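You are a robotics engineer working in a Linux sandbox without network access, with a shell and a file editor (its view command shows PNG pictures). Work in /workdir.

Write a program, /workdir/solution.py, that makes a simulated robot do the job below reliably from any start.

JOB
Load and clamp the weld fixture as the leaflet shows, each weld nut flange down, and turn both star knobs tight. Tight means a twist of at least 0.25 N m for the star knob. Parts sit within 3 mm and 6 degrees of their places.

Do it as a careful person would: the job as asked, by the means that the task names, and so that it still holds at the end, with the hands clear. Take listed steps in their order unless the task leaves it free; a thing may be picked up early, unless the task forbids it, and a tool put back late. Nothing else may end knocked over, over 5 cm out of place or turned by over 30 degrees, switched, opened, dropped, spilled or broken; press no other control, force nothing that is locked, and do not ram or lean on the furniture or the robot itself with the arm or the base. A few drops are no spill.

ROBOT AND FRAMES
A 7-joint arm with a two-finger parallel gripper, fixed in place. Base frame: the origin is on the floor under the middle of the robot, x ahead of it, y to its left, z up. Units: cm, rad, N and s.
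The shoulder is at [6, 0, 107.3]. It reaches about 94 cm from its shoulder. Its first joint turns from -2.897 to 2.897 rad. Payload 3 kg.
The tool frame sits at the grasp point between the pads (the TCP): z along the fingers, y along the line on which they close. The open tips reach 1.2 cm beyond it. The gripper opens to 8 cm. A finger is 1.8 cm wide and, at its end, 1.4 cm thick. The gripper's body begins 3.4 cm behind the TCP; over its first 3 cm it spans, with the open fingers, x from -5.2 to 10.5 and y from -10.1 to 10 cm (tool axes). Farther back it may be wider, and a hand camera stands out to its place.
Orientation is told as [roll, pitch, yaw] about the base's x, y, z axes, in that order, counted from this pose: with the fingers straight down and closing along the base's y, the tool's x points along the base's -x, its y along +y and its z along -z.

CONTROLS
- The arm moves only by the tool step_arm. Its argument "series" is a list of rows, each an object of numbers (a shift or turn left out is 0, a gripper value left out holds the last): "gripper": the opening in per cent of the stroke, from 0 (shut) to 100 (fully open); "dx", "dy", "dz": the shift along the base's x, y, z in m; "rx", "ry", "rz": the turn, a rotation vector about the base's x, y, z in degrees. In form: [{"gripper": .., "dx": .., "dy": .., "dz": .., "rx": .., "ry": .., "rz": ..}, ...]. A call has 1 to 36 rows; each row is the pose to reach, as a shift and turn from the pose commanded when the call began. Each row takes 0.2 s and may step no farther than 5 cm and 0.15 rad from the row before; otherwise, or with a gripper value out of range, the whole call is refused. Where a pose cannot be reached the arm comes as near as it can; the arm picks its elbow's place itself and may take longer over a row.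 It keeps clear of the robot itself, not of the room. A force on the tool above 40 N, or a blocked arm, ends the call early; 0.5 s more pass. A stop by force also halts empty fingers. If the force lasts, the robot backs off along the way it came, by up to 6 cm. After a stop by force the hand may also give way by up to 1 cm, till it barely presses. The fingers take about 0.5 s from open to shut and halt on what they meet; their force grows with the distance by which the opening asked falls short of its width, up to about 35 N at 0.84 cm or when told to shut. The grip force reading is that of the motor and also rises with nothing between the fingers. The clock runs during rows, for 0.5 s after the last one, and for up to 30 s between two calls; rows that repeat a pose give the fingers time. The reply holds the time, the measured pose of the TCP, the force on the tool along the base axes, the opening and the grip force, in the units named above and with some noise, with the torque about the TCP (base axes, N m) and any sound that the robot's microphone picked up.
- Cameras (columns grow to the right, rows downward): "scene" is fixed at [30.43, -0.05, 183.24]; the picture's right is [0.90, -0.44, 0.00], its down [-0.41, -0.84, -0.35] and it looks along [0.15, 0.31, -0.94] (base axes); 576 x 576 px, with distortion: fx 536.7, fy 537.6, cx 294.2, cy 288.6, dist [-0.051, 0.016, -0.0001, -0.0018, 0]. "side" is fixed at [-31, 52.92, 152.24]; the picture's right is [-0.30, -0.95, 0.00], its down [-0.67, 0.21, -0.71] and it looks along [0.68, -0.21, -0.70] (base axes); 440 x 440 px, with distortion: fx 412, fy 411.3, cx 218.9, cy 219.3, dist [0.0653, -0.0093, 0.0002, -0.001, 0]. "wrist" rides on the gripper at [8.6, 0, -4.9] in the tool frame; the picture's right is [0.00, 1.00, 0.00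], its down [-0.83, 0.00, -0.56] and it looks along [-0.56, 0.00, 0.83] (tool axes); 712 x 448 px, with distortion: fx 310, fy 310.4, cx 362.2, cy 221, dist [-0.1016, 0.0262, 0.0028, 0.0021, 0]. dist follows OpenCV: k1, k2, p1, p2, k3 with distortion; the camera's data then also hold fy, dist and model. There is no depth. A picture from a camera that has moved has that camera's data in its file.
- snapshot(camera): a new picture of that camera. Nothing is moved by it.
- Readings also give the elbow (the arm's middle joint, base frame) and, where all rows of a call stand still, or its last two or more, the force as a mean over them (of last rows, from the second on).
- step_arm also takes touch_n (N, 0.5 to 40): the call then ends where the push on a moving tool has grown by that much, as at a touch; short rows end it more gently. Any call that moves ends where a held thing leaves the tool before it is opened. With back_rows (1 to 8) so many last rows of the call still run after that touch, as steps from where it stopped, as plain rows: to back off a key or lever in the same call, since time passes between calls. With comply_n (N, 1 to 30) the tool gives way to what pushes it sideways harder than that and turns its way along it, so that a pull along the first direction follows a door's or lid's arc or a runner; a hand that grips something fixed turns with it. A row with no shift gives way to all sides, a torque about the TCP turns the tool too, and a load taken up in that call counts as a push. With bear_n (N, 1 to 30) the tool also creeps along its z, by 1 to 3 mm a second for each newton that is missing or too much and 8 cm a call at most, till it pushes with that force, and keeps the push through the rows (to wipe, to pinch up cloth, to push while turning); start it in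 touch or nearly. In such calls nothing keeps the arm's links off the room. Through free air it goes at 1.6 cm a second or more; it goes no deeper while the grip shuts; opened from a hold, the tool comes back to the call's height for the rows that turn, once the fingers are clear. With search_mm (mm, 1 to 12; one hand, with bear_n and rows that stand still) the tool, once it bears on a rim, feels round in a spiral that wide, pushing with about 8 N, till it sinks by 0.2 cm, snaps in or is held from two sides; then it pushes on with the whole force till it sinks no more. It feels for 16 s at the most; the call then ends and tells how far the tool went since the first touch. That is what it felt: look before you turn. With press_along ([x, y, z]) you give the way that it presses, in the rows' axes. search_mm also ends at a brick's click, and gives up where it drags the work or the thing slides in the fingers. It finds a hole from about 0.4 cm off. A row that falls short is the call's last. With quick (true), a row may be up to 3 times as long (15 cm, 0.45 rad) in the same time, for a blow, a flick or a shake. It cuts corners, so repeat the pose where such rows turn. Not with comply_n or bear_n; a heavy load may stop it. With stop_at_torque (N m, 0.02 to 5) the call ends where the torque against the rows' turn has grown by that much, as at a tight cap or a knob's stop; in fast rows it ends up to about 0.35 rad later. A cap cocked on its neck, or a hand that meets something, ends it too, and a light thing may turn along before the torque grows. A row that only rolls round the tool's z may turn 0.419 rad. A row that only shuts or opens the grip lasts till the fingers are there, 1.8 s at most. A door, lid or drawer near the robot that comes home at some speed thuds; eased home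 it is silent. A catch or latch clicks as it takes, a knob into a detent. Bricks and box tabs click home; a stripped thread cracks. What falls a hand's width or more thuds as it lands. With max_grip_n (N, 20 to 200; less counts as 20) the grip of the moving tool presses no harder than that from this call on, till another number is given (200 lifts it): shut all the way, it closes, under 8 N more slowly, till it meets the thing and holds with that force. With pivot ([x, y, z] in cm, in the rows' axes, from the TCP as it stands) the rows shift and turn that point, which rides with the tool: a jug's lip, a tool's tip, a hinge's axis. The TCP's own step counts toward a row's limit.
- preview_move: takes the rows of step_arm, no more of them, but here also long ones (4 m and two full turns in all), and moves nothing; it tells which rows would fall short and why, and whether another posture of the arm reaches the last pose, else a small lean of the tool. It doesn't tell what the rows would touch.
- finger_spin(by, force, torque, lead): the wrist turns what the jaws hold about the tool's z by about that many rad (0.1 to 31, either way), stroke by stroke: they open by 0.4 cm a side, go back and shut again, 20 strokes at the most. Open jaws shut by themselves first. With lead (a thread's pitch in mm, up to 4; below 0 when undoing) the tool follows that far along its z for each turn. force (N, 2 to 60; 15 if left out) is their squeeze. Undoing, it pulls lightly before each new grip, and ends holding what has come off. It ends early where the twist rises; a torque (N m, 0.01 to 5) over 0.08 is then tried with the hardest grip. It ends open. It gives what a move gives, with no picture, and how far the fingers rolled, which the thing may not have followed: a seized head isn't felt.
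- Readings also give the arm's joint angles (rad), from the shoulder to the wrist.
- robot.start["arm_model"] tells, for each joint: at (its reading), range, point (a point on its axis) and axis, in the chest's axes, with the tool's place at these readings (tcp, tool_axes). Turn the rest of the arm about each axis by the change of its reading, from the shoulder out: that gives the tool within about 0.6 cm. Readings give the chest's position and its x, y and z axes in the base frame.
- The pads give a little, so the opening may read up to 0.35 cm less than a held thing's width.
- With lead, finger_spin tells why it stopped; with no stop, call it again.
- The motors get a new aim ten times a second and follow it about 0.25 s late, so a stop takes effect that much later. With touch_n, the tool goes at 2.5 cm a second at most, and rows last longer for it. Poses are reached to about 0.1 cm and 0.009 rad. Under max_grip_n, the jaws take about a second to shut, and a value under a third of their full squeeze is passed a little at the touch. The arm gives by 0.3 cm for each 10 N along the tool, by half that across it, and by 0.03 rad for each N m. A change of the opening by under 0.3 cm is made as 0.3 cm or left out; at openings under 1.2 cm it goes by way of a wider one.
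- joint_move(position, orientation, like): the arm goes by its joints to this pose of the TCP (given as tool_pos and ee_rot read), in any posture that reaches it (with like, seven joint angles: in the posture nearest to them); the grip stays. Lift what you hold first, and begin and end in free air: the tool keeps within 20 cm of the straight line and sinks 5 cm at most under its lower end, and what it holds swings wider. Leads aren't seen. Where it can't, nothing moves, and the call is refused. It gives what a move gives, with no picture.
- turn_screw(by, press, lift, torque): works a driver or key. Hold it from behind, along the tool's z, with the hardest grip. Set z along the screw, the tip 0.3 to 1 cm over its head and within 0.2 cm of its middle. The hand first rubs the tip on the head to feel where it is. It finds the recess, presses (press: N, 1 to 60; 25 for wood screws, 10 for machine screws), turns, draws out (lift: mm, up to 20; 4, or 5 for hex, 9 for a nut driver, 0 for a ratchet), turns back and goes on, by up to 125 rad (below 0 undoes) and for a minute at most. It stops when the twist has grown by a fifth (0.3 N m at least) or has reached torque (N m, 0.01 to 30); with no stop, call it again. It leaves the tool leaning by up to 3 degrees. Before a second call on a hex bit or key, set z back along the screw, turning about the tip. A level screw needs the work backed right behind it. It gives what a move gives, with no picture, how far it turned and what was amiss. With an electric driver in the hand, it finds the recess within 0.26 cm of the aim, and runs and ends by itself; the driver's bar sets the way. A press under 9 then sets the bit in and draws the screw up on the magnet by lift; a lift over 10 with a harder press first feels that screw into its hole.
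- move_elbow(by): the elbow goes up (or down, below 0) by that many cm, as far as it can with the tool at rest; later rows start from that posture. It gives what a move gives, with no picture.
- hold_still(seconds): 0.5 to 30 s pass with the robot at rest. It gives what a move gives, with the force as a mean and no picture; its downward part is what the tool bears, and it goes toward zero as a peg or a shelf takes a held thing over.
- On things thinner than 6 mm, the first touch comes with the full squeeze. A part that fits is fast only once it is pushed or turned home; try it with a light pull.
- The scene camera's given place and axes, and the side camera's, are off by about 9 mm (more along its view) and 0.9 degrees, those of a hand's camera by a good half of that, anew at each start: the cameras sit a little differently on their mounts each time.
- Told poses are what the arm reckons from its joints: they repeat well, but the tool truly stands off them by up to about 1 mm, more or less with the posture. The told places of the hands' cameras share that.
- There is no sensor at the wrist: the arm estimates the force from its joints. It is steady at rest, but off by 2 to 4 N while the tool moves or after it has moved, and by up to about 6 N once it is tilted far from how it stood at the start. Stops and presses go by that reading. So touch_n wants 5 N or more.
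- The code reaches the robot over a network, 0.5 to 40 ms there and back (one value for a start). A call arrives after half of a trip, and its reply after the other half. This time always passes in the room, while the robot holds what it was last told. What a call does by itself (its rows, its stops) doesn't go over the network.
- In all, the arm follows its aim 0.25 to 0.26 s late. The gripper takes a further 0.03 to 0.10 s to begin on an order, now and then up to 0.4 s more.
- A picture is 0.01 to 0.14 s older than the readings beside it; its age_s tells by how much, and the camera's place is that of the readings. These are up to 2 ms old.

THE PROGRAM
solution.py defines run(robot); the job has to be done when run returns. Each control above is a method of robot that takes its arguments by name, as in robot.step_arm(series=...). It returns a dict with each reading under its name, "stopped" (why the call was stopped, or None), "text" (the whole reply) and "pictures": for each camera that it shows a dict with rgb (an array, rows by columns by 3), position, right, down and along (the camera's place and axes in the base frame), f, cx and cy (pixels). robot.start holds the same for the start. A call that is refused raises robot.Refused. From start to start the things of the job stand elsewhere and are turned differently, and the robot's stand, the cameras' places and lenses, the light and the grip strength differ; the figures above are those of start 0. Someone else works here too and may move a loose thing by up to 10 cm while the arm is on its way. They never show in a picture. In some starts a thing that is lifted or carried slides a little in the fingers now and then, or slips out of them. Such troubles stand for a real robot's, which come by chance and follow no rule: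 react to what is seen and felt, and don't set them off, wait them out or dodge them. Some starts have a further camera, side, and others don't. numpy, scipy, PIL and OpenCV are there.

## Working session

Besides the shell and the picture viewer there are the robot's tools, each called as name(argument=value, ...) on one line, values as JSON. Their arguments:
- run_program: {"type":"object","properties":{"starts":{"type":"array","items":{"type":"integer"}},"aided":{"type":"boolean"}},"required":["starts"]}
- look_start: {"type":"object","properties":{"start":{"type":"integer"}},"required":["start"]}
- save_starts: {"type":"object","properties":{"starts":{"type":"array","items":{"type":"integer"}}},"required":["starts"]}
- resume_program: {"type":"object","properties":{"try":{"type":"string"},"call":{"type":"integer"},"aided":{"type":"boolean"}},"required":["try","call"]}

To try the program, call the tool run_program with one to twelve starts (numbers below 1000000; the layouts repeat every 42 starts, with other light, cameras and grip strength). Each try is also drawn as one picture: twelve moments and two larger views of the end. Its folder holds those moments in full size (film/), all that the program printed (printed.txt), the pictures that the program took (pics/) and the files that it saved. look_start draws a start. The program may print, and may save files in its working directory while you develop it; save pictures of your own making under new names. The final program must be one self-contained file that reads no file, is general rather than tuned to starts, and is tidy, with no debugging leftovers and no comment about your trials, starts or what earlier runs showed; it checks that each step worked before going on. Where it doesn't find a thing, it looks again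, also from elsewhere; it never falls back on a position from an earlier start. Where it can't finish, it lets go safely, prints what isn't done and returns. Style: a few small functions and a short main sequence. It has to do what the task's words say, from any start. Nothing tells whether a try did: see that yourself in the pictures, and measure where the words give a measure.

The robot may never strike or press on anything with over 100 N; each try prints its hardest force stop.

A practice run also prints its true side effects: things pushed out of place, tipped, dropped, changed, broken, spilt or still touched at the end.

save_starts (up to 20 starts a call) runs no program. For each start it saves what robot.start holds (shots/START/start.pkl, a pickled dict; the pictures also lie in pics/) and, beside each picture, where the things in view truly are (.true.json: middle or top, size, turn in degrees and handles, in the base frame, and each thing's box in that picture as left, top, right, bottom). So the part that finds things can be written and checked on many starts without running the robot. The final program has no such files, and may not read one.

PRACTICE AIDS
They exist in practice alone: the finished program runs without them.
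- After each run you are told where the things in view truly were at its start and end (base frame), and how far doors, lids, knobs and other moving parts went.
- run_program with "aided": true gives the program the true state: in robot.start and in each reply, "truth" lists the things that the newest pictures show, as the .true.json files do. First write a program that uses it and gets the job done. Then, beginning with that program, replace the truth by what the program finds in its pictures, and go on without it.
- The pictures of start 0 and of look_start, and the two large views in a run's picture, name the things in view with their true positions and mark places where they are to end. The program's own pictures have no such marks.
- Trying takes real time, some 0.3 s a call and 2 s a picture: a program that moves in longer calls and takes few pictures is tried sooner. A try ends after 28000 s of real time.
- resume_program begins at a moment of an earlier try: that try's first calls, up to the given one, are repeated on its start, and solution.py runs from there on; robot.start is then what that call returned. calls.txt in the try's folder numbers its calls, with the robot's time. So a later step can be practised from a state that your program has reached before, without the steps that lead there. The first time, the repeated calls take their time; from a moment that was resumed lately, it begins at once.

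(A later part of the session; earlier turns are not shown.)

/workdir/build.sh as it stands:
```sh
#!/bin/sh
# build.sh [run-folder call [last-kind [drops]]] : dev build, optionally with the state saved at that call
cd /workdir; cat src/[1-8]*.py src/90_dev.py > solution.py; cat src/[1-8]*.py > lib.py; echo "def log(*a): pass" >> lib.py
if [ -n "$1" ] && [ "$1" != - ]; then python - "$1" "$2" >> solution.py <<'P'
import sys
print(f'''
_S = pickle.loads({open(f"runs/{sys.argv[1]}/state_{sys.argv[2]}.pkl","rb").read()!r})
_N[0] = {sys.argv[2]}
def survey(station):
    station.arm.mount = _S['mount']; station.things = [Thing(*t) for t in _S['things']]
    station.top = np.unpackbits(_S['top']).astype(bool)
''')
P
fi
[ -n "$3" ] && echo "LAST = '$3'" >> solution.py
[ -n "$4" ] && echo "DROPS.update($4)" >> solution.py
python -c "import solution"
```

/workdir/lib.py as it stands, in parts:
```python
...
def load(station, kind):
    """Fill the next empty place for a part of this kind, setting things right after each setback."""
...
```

View /workdir/v/a.png

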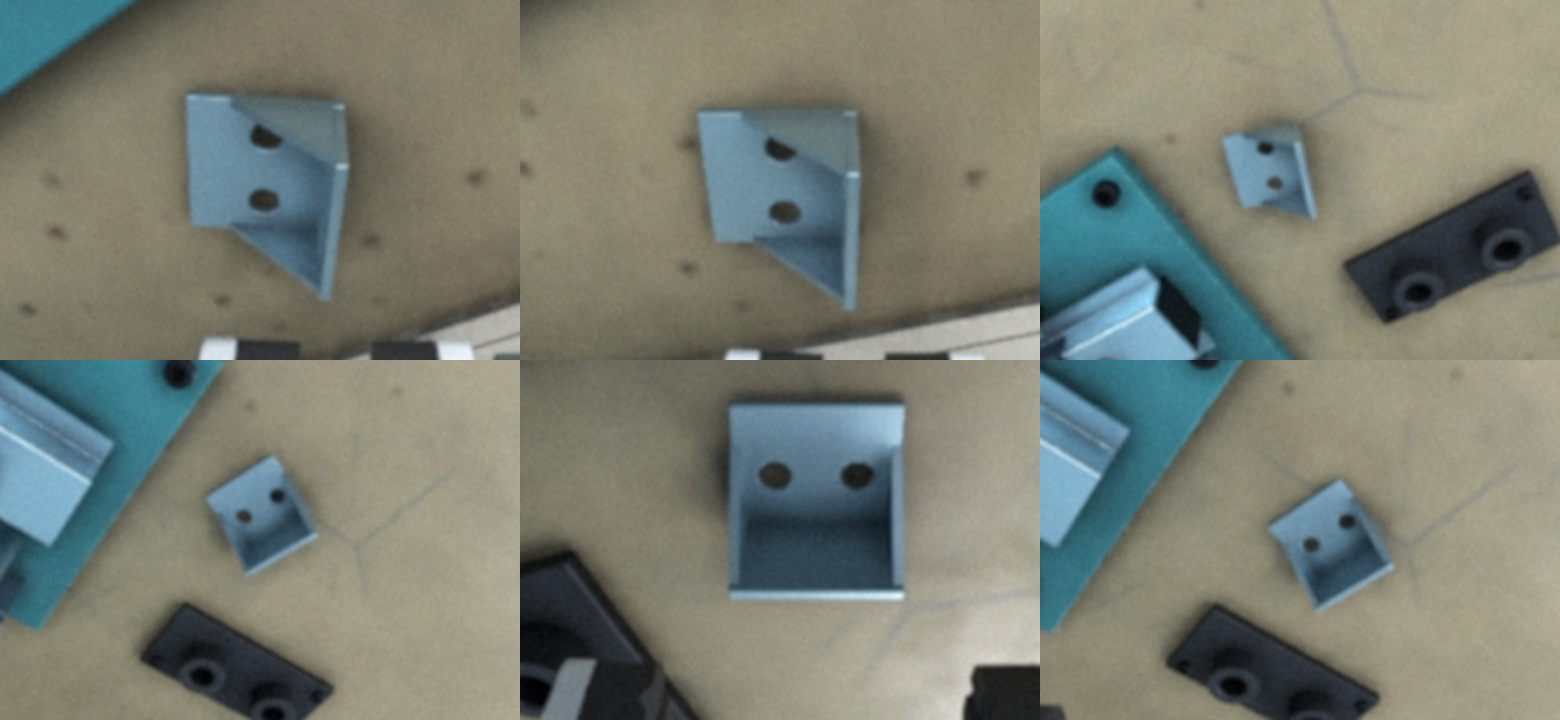

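```bash
cd /workdir && python - <<'E'
import glob,json,collections
c=collections.Counter()
for f in glob.glob('shots/*/pics/*.true.json'):
    d=json.load(open(f)); d=d if isinstance(d,list) else d.get('things',d.get('truth',[]))
    for t in d: c[t['name'],round(t.get('tilt',-1)/5)*5]+=1
print(sorted(c.items()))
E
./build.sh - 0 knob "{k:[((0.75,1),0.1)] for k in PERIOD}"
```

```text
[(('angle cleat', 0), 360), (('backing block', 0), 180), (('clamp strap', 0), 360), (('door stay bracket', 0), 180), (('hinge doubler', 0), 360), (('hinge pillar', 0), 180), (('pilot pin', 0), 354), (('pilot pin', 25), 6), (('star knob', 0), 180), (('weld nut', 0), 720)]
```

run_program(starts=[131,135,140,146,153,160], aided=true)

```text
start 131: the program ran to its end; ended at 1882 s after 754 calls; force stops 0; side effects: none; picture: runs/036_start131/film.png
truly, at the start (base frame, cm): backing block middle [43.6, 76.6, 76.0], turned -23.0 degrees; hinge pillar middle [45.6, 26.5, 74.9], turned -44.0 degrees; door stay bracket middle [69.4, -7.3, 75.9], turned 46.0 degrees; pilot pin middle [43.6, 51.5, 76.5], turned -117.0 degrees; hinge doubler middle [25.8, 55.1, 74.7], turned -154.0 degrees; angle cleat middle [60.0, 49.2, 75.2], turned -39.0 degrees; clamp strap middle [84.9, 18.2, 74.6], turned -175.0 degrees; pilot pin middle [52.7, 57.5, 76.5], turned -15.0 degrees; hinge doubler middle [37.0, 47.7, 74.7], turned -150.0 degrees; angle cleat middle [75.2, -4.6, 75.2], turned -89.0 degrees; clamp strap middle [64.9, 6.5, 74.6], turned 15.0 degrees; weld nut middle [33.1, 57.4, 74.5], turned -57.0 degrees; weld nut middle [15.8, 53.8, 74.5], turned -134.0 degrees; weld nut middle [23.2, 66.7, 74.5], turned 54.0 degrees; weld nut middle [47.7, 67.4, 74.5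], turned -98.0 degrees; star knob middle [79.3, 26.4, 75.0], turned -80.0 degrees
truly, at the end (base frame, cm): backing block middle [57.6, 36.3, 77.4], turned -45.0 degrees; hinge pillar middle [57.5, 36.4, 77.2], turned -45.0 degrees; door stay bracket middle [57.6, 36.4, 79.0], turned -45.0 degrees; pilot pin middle [64.9, 29.1, 78.3], turned 0.0 degrees; hinge doubler middle [61.7, 32.3, 77.8], turned 135.0 degrees; angle cleat middle [50.7, 37.8, 77.7], turned -45.0 degrees; clamp strap middle [68.8, 29.5, 78.8], turned -45.0 degrees; pilot pin middle [50.3, 43.7, 78.3], turned 59.0 degrees; hinge doubler middle [53.5, 40.5, 77.8], turned 135.0 degrees; angle cleat middle [59.0, 29.5, 77.7], turned -45.0 degrees; clamp strap middle [50.7, 47.5, 78.8], turned -45.0 degrees; weld nut middle [52.4, 41.6, 78.9], turned -116.0 degrees; weld nut middle [60.6, 33.3, 78.9], turned -166.0 degrees; weld nut middle [62.8, 31.2, 78.9], turned 15.0 degrees; weld nut middle [54.6, 39.4, 78.9], turned -100.0 degrees; star knob middle [51.5, 48.4, 80.4], turned -8.0 degrees
pin: dropped on purpose
block: dropped on purpose
pillar: dropped on purpose
doubler: dropped on purpose
doubler: the doubler is not where it was
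nut: dropped on purpose
bracket: dropped on purpose
cleat: dropped on purpose
strap: dropped on purpose
knob: dropped on purpose
The fixture is loaded and both knobs are tight.

start 135: the program ran to its end; ended at 2213 s after 867 calls; force stops 0; side effects: none; picture: runs/036_start135/film.png
truly, at the start (base frame, cm): backing block middle [17.5, 82.9, 76.0], turned 151.0 degrees; hinge pillar middle [34.5, 35.8, 74.9], turned -45.0 degrees; door stay bracket middle [82.4, 31.8, 75.9], turned 133.0 degrees; pilot pin middle [40.3, 77.7, 76.5], turned -172.0 degrees; hinge doubler middle [21.0, 39.5, 74.7], turned -51.0 degrees; angle cleat middle [62.5, 51.2, 75.2], turned 179.0 degrees; clamp strap middle [64.3, 13.4, 74.6], turned -108.0 degrees; pilot pin middle [51.2, 56.2, 76.5], turned 149.0 degrees; hinge doubler middle [20.7, 50.4, 74.7], turned -127.0 degrees; angle cleat middle [68.8, 25.6, 75.2], turned -119.0 degrees; clamp strap middle [52.0, 26.8, 74.6], turned -133.0 degrees; weld nut middle [36.1, 44.0, 74.5], turned -161.0 degrees; weld nut middle [44.0, 66.8, 74.5], turned -141.0 degrees; weld nut middle [31.3, 71.5, 74.5], turned -151.0 degrees; weld nut middle [9.6, 67.0, 74.5], turned 16.0 degrees; star knob middle [73.9, 8.4, 75.0], turned -11.0 degrees
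truly, at the end (base frame, cm): backing block middle [50.6, 43.4, 77.4], turned 135.0 degrees; hinge pillar middle [50.5, 43.4, 77.2], turned -45.0 degrees; door stay bracket middle [50.6, 43.4, 79.0], turned -47.0 degrees; pilot pin middle [43.3, 50.8, 78.3], turned 174.0 degrees; hinge doubler middle [46.4, 47.6, 77.8], turned -45.0 degrees; angle cleat middle [51.9, 36.7, 77.7], turned -45.0 degrees; clamp strap middle [43.6, 54.7, 78.8], turned -45.0 degrees; pilot pin middle [57.8, 36.2, 78.3], turned -77.0 degrees; hinge doubler middle [54.7, 39.3, 77.8], turned 135.0 degrees; angle cleat middle [43.7, 44.9, 77.7], turned -45.0 degrees; clamp strap middle [61.7, 36.6, 78.8], turned -45.0 degrees; weld nut middle [45.4, 48.6, 78.9], turned 135.0 degrees; weld nut middle [47.5, 46.6, 78.9], turned 137.0 degrees; weld nut middle [53.6, 40.4, 78.9], turned -45.0 degrees; weld nut middle [55.7, 38.3, 78.9], turned -45.0 degrees; star knob middle [44.5, 55.5, 80.4], turned 8.0 degrees
pin: the pin didn't come up
pin: dropped on purpose
pin: the pin is not held square
block: dropped on purpose
pillar: dropped on purpose
doubler: dropped on purpose
nut: dropped on purpose
nut: a move stopped in row 5: the held thing left the tool
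bracket: dropped on purpose
cleat: dropped on purpose
strap: dropped on purpose
knob: dropped on purpose
knob: the knob is not where it was
knob: the knob didn't come up
The fixture is loaded and both knobs are tight.

start 140: the program ran to its end; ended at 2014 s after 856 calls; force stops 1, the hardest at 40 N; side effects: none; picture: runs/036_start140/film.png
truly, at the start (base frame, cm): backing block middle [40.4, 28.7, 76.0], turned 112.0 degrees; hinge pillar middle [40.3, -8.1, 74.9], turned -92.0 degrees; door stay bracket middle [54.9, -30.9, 75.9], turned 86.0 degrees; pilot pin middle [48.1, 13.1, 76.5], turned -105.0 degrees; hinge doubler middle [60.8, 27.0, 74.7], turned 47.0 degrees; angle cleat middle [46.5, -57.1, 75.2], turned 113.0 degrees; clamp strap middle [41.4, -49.3, 74.6], turned -115.0 degrees; pilot pin middle [64.0, -10.4, 76.5], turned 18.0 degrees; hinge doubler middle [50.1, 27.6, 74.7], turned -22.0 degrees; angle cleat middle [34.4, -37.8, 75.2], turned -68.0 degrees; clamp strap middle [46.7, -35.5, 74.6], turned -174.0 degrees; weld nut middle [65.9, 11.1, 74.5], turned 90.0 degrees; weld nut middle [30.7, -9.0, 74.5], turned -43.0 degrees; weld nut middle [60.2, 11.9, 74.5], turned -23.0 degrees; weld nut middle [36.5, 18.4, 74.5], turned -24.0 degrees; star knob middle [29.8, -29.4, 75.0], turned -150.0 degrees
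truly, at the end (base frame, cm): backing block middle [51.5, -10.0, 77.4], turned 90.0 degrees; hinge pillar middle [51.5, -10.0, 77.2], turned -90.0 degrees; door stay bracket middle [51.5, -9.9, 79.0], turned -90.0 degrees; pilot pin middle [51.5, -20.3, 78.3], turned -71.0 degrees; hinge doubler middle [51.6, -15.7, 77.8], turned 90.0 degrees; angle cleat middle [47.6, -4.1, 77.7], turned -93.0 degrees; clamp strap middle [54.6, -22.8, 78.8], turned -90.0 degrees; pilot pin middle [51.5, 0.3, 78.3], turned 28.0 degrees; hinge doubler middle [51.6, -4.1, 77.8], turned -90.0 degrees; angle cleat middle [47.5, -15.8, 77.7], turned -89.0 degrees; clamp strap middle [54.5, 2.9, 78.8], turned -90.0 degrees; weld nut middle [51.6, -5.7, 78.9], turned 30.0 degrees; weld nut middle [51.5, -14.3, 78.9], turned -30.0 degrees; weld nut middle [51.5, -2.7, 78.9], turned -28.0 degrees; weld nut middle [51.5, -17.3, 78.9], turned -149.0 degrees; star knob middle [55.7, -22.8, 80.4], turned -139.0 degrees
pin: dropped on purpose
block: dropped on purpose
pillar: dropped on purpose
doubler: dropped on purpose
nut: dropped on purpose
nut: the nut is not where it was
bracket: dropped on purpose
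cleat: dropped on purpose
strap: dropped on purpose
knob: dropped on purpose
The fixture is loaded and both knobs are tight.

start 146: the program ran to its end; ended at 1915 s after 740 calls; force stops 0; side effects: none; picture: runs/036_start146/film.png
truly, at the start (base frame, cm): backing block middle [26.1, 65.2, 76.0], turned 53.0 degrees; hinge pillar middle [34.1, 43.5, 74.9], turned -43.0 degrees; door stay bracket middle [70.0, 28.3, 75.9], turned 178.0 degrees; pilot pin middle [21.1, 42.5, 76.5], turned 94.0 degrees; hinge doubler middle [34.8, 76.7, 74.7], turned -138.0 degrees; angle cleat middle [57.2, 31.3, 75.2], turned -31.0 degrees; clamp strap middle [61.0, 52.4, 74.6], turned 48.0 degrees; pilot pin middle [14.8, 79.6, 76.5], turned -138.0 degrees; hinge doubler middle [2.6, 63.1, 74.7], turned -46.0 degrees; angle cleat middle [68.0, 1.9, 75.2], turned 125.0 degrees; clamp strap middle [55.5, 19.1, 74.6], turned 37.0 degrees; weld nut middle [16.0, 67.9, 74.5], turned 78.0 degrees; weld nut middle [22.5, 74.6, 74.5], turned 95.0 degrees; weld nut middle [26.7, 40.3, 74.5], turned 33.0 degrees; weld nut middle [24.1, 58.4, 74.5], turned 26.0 degrees; star knob middle [39.1, 26.5, 75.0], turned -57.0 degrees
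truly, at the end (base frame, cm): backing block middle [47.0, 47.1, 77.4], turned -45.0 degrees; hinge pillar middle [47.0, 47.1, 77.2], turned 135.0 degrees; door stay bracket middle [47.0, 47.1, 79.0], turned -45.0 degrees; pilot pin middle [54.3, 39.8, 78.3], turned -147.0 degrees; hinge doubler middle [51.1, 43.0, 77.8], turned 135.0 degrees; angle cleat middle [48.3, 40.2, 77.7], turned -45.0 degrees; clamp strap middle [58.2, 40.1, 78.8], turned -45.0 degrees; pilot pin middle [39.7, 54.3, 78.3], turned -168.0 degrees; hinge doubler middle [42.9, 51.1, 77.8], turned -45.0 degrees; angle cleat middle [40.2, 48.4, 77.7], turned -45.0 degrees; clamp strap middle [40.1, 58.3, 78.8], turned -45.0 degrees; weld nut middle [52.2, 41.9, 78.9], turned 14.0 degrees; weld nut middle [50.1, 44.0, 78.9], turned 75.0 degrees; weld nut middle [44.0, 50.0, 78.9], turned 14.0 degrees; weld nut middle [41.8, 52.2, 78.9], turned -47.0 degrees; star knob middle [59.0, 40.9, 80.4], turned -71.0 degrees
pin: dropped on purpose
pin: the pin is not where it was
block: dropped on purpose
pillar: dropped on purpose
doubler: dropped on purpose
nut: dropped on purpose
bracket: dropped on purpose
cleat: dropped on purpose
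strap: dropped on purpose
knob: dropped on purpose
The fixture is loaded and both knobs are tight.

start 153: the program ran to its end; ended at 2133 s after 855 calls; force stops 7, the hardest at 53 N; side effects: none; picture: runs/036_start153/film.png
truly, at the start (base frame, cm): backing block middle [15.0, 56.2, 76.0], turned 89.0 degrees; hinge pillar middle [35.7, 21.6, 74.9], turned -44.0 degrees; door stay bracket middle [69.1, 35.0, 75.9], turned 91.0 degrees; pilot pin middle [28.0, 39.3, 76.5], turned 152.0 degrees; hinge doubler middle [19.0, 32.8, 74.7], turned 84.0 degrees; angle cleat middle [52.2, 9.9, 75.2], turned 113.0 degrees; clamp strap middle [78.1, 24.4, 74.6], turned -30.0 degrees; pilot pin middle [25.0, 43.8, 76.5], turned 66.0 degrees; hinge doubler middle [22.8, 74.5, 74.7], turned 109.0 degrees; angle cleat middle [62.4, -3.1, 75.2], turned 65.0 degrees; clamp strap middle [70.6, 8.5, 74.6], turned -103.0 degrees; weld nut middle [20.2, 63.9, 74.5], turned -175.0 degrees; weld nut middle [35.6, 30.9, 74.5], turned -15.0 degrees; weld nut middle [6.6, 55.4, 74.5], turned -62.0 degrees; weld nut middle [17.3, 45.8, 74.5], turned -15.0 degrees; star knob middle [64.0, -10.9, 75.0], turned -74.0 degrees
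truly, at the end (base frame, cm): backing block middle [47.0, 32.9, 77.4], turned -45.0 degrees; hinge pillar middle [47.0, 32.9, 77.2], turned -45.0 degrees; door stay bracket middle [47.0, 32.9, 79.0], turned -45.0 degrees; pilot pin middle [54.3, 25.6, 78.3], turned -155.0 degrees; hinge doubler middle [42.9, 37.1, 77.8], turned 135.0 degrees; angle cleat middle [40.1, 34.2, 77.7], turned -45.0 degrees; clamp strap middle [40.0, 44.1, 78.8], turned -45.0 degrees; pilot pin middle [39.7, 40.2, 78.3], turned 57.0 degrees; hinge doubler middle [51.1, 28.8, 77.8], turned 135.0 degrees; angle cleat middle [48.3, 26.0, 77.7], turned -45.0 degrees; clamp strap middle [58.2, 26.0, 78.8], turned -45.0 degrees; weld nut middle [52.2, 27.7, 78.9], turned 135.0 degrees; weld nut middle [41.8, 38.0, 78.9], turned 151.0 degrees; weld nut middle [50.1, 29.9, 78.9], turned -108.0 degrees; weld nut middle [44.0, 35.9, 78.9], turned -45.0 degrees; star knob middle [59.0, 26.8, 80.4], turned -19.0 degrees
pin: dropped on purpose
block: dropped on purpose
pillar: the pillar didn't come up
pillar: the grip missed the pillar
pillar: the pillar didn't come up
pillar: dropped on purpose
doubler: dropped on purpose
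nut: dropped on purpose
nut: the nut didn't come up
nut: a move stopped in row 3: the force on the tool passed its limit at 40 N (the readings are from after the stop)
nut: a move stopped in row 3: the force on the tool passed its limit at 40 N (the readings are from after the stop)
nut: a move stopped in row 9: the held thing left the tool
bracket: dropped on purpose
cleat: dropped on purpose
strap: dropped on purpose
knob: dropped on purpose
The fixture is loaded and both knobs are tight.

start 160: the program ran to its end; ended at 2189 s after 826 calls; force stops 0; side effects: none; picture: runs/036_start160/film.png
truly, at the start (base frame, cm): backing block middle [13.5, 66.2, 76.0], turned 2.0 degrees; hinge pillar middle [27.0, 37.3, 74.9], turned 132.0 degrees; door stay bracket middle [58.8, 8.2, 75.9], turned -42.0 degrees; pilot pin middle [37.0, 70.9, 76.5], turned 150.0 degrees; hinge doubler middle [9.8, 41.3, 74.7], turned -119.0 degrees; angle cleat middle [61.8, 16.3, 75.2], turned -74.0 degrees; clamp strap middle [72.9, 20.3, 74.6], turned 171.0 degrees; pilot pin middle [36.4, 77.9, 76.5], turned 128.0 degrees; hinge doubler middle [9.5, 58.4, 74.7], turned -78.0 degrees; angle cleat middle [53.6, 18.4, 75.2], turned -30.0 degrees; clamp strap middle [31.2, 21.5, 74.6], turned -149.0 degrees; weld nut middle [4.8, 47.5, 74.5], turned 100.0 degrees; weld nut middle [20.6, 65.7, 74.5], turned -154.0 degrees; weld nut middle [23.6, 70.5, 74.5], turned 42.0 degrees; weld nut middle [20.2, 31.6, 74.5], turned -169.0 degrees; star knob middle [48.5, 14.6, 75.0], turned 68.0 degrees
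truly, at the end (base frame, cm): backing block middle [40.0, 39.9, 77.4], turned -45.0 degrees; hinge pillar middle [40.0, 40.0, 77.2], turned 135.0 degrees; door stay bracket middle [40.0, 39.9, 79.0], turned -45.0 degrees; pilot pin middle [47.3, 32.7, 78.3], turned 8.0 degrees; hinge doubler middle [44.0, 35.9, 77.8], turned 135.0 degrees; angle cleat middle [41.3, 33.1, 77.7], turned -45.0 degrees; clamp strap middle [51.2, 33.0, 78.8], turned -45.0 degrees; pilot pin middle [32.7, 47.2, 78.3], turned 78.0 degrees; hinge doubler middle [35.8, 44.1, 77.8], turned -45.0 degrees; angle cleat middle [33.1, 41.3, 77.7], turned -45.0 degrees; clamp strap middle [33.1, 51.1, 78.8], turned -45.0 degrees; weld nut middle [36.9, 42.9, 78.9], turned 75.0 degrees; weld nut middle [43.0, 36.9, 78.9], turned -167.0 degrees; weld nut middle [34.8, 45.1, 78.9], turned 75.0 degrees; weld nut middle [45.1, 34.8, 78.9], turned -44.0 degrees; star knob middle [52.0, 33.9, 80.4], turned -79.0 degrees
pin: dropped on purpose
pin: the way down to the pin is blocked
block: dropped on purpose
pillar: the pillar is not where it was
pillar: dropped on purpose
doubler: dropped on purpose
nut: dropped on purpose
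bracket: dropped on purpose
cleat: dropped on purpose
strap: dropped on purpose
knob: dropped on purpose
The fixture is loaded and both knobs are tight.
```

```bash
cd /workdir; python rep.py 036 | sed -E 's/\[[0-9]+\]\(no [0-9.]+\);//g; s/ m0//g; s/  +/ /g' | grep -a -E '^##|!|MISS|WRONG|drag' | cut -c1-420
```

```text
## runs/036_start131 753/150 The fixture is loaded and both knobs are tight.
 28/12 pin: [13]DROP @-14,0; [16]saw pin 0.57 @-10,4,2.2 t99; [16]saw pin 0.58 @-10,4,2.2 t98; [16]saw pin 0.56 @-10,2,2.2 t103; [16]drag pin [9.24 -0.71 0.00]; [16]pressed [0.02 0.11 -0.04] [2.00 -1.10 1.40] stopped in row 13: the force on the tool changed by as much as was asked; the commanded pose now lies on the row's line, as far along as the tool got; [16]dragged [9.23 -0.74 -0.64] [0.80 0.30 -0.10] None; [19]g
 223/59 doubler: [60]DROP @-9,-1; [63]saw doubler 0.60 @-9,0,5.1 t49; [63]fetch up0.7 c0.7; [68]refit 0.6 s0.22; [68]! the doubler is not where it was @-8,-15,7;
 442/114 strap: [115]DROP @-6,0; [118]saw strap 0.45 @-6,5,5.1 t29 WRONG e2.28 t29; [118]saw strap 0.56 @-7,4,5.4 t26 WRONG e0.43 t29; [118]saw strap 0.79 @-6,3,5.7 t30; [118]fetch up0.9 c1.5;
 646/143 knob: [147]saw knob 0.84 @25,-3,1.0 t0 WRONG e38.44 t0;
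## runs/036_start135 866/175 The fixture is loaded and both knobs are tight.
 30/12 pin: [13]! the pin didn't come up @-9,9,9; [17]DROP @-10,0; [20]saw pin 0.60 @-22,2,0.9 t100; [21]grip 1.82/1.16; [21]! the pin is not held square @-31,17,8;
 231/60 doubler: [61]DROP @-8,-3; [64]gone nut; [64]saw doubler 0.70 @-9,-10,1.5 t164; [64]MISSING ['nut'] true[36.7, 42.6, 75.5] t163;
 355/88 nut: [89]! a move stopped in row @-21,4,10;
 609/149 knob: [150]DROP @-5,0; [153]saw knob 0.80 @-10,4,3.1 t161 WRONG e52.68 t0; [153]fetch up-0.9 c1.3; [154]refit 0.0 s0.0; [154]! the knob is not where it was @-10,6,9; [157]saw knob 0.76 @-9,4,3.1 t161 WRONG e52.65 t0; [157]fetch up-0.9 c1.8; [161]saw knob 0.77 @-27,-8,1.8 t90 WRONG e68.70 t0;
 744/164 knob: [164]fetch up-0.0 c0.4; [168]saw knob 0.88 @-23,-8,1.0 t0 WRONG e17.04 t0; [169]! the knob didn't come up @-23,-9,7; [172]saw knob 0.88 @-22,-9,1.0 t0 WRONG e16.88 t0;
## runs/036_start140 855/167 The fixture is loaded and both knobs are tight.
 346/85 nut: [86]refit 0.9 s0.19; [86]! the nut is not where it was @-1,-20,7;
 561/135 strap: [136]DROP @-9,2; [139]saw strap 0.63 @-8,10,2.3 t92 WRONG e0.80 t90; [139]saw strap 0.93 @-7,9,2.3 t91; [139]fetch up-0.0 c0.7;
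## runs/036_start146 739/147 The fixture is loaded and both knobs are tight.
 62/19 pin: [23]fetch up-0.1 c3.1; [24]refit 0.6 s0.11; [24]! the pin is not where it was @-9,-9,7; [27]saw pin 0.61 @0,-9,0.9 t102; [27]fetch up-0.2 c2.0; [31]saw pin 0.60 @-1,-15,0.8 t100; [31]fetch up-0.2 c2.0;
 212/56 doubler: [57]DROP @-7,-0; [60]saw doubler 0.52 @-6,3,4.1 t24 WRONG e0.62 t44; [60]saw doubler 0.51 @-6,0,4.0 t23 WRONG e0.61 t44; [60]fetch up0.9 c1.1; [61]refit 0.6 s0.44;
## runs/036_start153 854/172 The fixture is loaded and both knobs are tight.
 30/12 pin: [13]DROP @-11,-1; [16]saw pin 0.45 @-10,-3,2.2 t100; [16]saw pin 0.45 @-10,-3,2.3 t100; [16]saw pin 0.45 @-8,-3,2.2 t98; [16]saw pin 0.45 @-9,-4,2.3 t99; [16]saw pin 0.45 @-9,-0,2.3 t99; [16]MISSING ['pin'] true[38.9, 37.3, 76.3] t100; [19]saw pin 0.63 @-11,-4,2.4 t100; [19]drag pin [-3.72 3.40 0.00]; [19]pressed [0.04 0.13 -0.16] [-1.20 -1.50 1.90] stopped in row 13: the force on the tool changed by as m
 175/50 pillar: [51]! the pillar didn't come up @-0,-16,7; [55]grip 0.0/3.56; [55]! the grip missed the pillar @-0,-16,2; [59]! the pillar didn't come up @-0,-22,7; [67]DROP @-4,-1; [70]saw pillar 0.65 @-1,4,5.2 t39; [70]saw pillar 0.69 @-5,3,5.2 t40; [70]saw pillar 0.66 @-1,2,5.2 t38; [70]fetch up0.8 c4.2;
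 284/77 doubler: [78]DROP @-6,-1; [81]saw doubler 0.48 @-5,-23,2.4 t52 WRONG e23.34 t57; [81]saw doubler 0.48 @-6,0,4.7 t56; [81]fetch up0.6 c0.6;
 343/91 nut: [92]DROP @-7,-1; [95]saw nut 0.71 @-6,-3,3.5 t103; [95]fetch up-0.2 c2.6; [96]! the nut didn't come up @-6,-4,4; [96]! a move stopped in row @-6,-4,5;
 415/105 nut: [106]! a move stopped in row @-14,1,10; [111]inhand 0.21 slid [-0.34, 0.01, 0.38, -2.25, 0.75];
 640/158 knob: [159]DROP @-6,-0; [162]saw knob 0.62 @-5,-4,4.8 t142 WRONG e50.42 t0; [162]fetch up-0.8 c2.9; [166]saw knob 0.85 @-33,-10,1.0 t0 WRONG e76.56 t0;
## runs/036_start160 825/177 The fixture is loaded and both knobs are tight.
 29/12 pin: [13]DROP @-11,1; [16]MISSING ['pin'] true[33.5, 46.2, 79.2] t46; [19]MISSING ['pin']; [22]MISSING ['pin']; [25]saw pin 0.51 @-7,3,4.3 t37 WRONG e1.38 t46; [25]fetch up0.8 c0.7; [26]refit 0.6 s0.3; [26]! the way down to the pin is blocked @-8,0,7; [29]MISSING ['pin'] true[33.6, 46.3, 79.2] t44; [32]MISSING ['pin']; [35]MISSING ['pin']; [38]MISSING ['pin']; [41]saw pin 0.51 @-8,2,4.5 t51 WRONG e1.06 t44; [4
 203/66 pillar: [66]fetch up1.0 c1.5; [67]refit 5.9 s0.74; [67]! the pillar is not where it was @-2,-11,7; [71]DROP @0,-0; [74]saw pillar 0.79 @1,2,3.3 t0;
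 521/141 strap: [142]DROP @-12,1; [145]saw strap 0.48 @-10,4,4.9 t2 WRONG e1.52 t0; [145]saw strap 0.88 @-11,3,4.8 t1; [145]fetch up1.0 c1.1;
 579/155 knob: [156]DROP @-6,1; [159]saw knob 0.76 @-6,7,1.7 t2 WRONG e0.72 t180; [159]fetch up1.0 c1.1; [163]saw knob 0.77 @-24,-9,1.1 t179;
```

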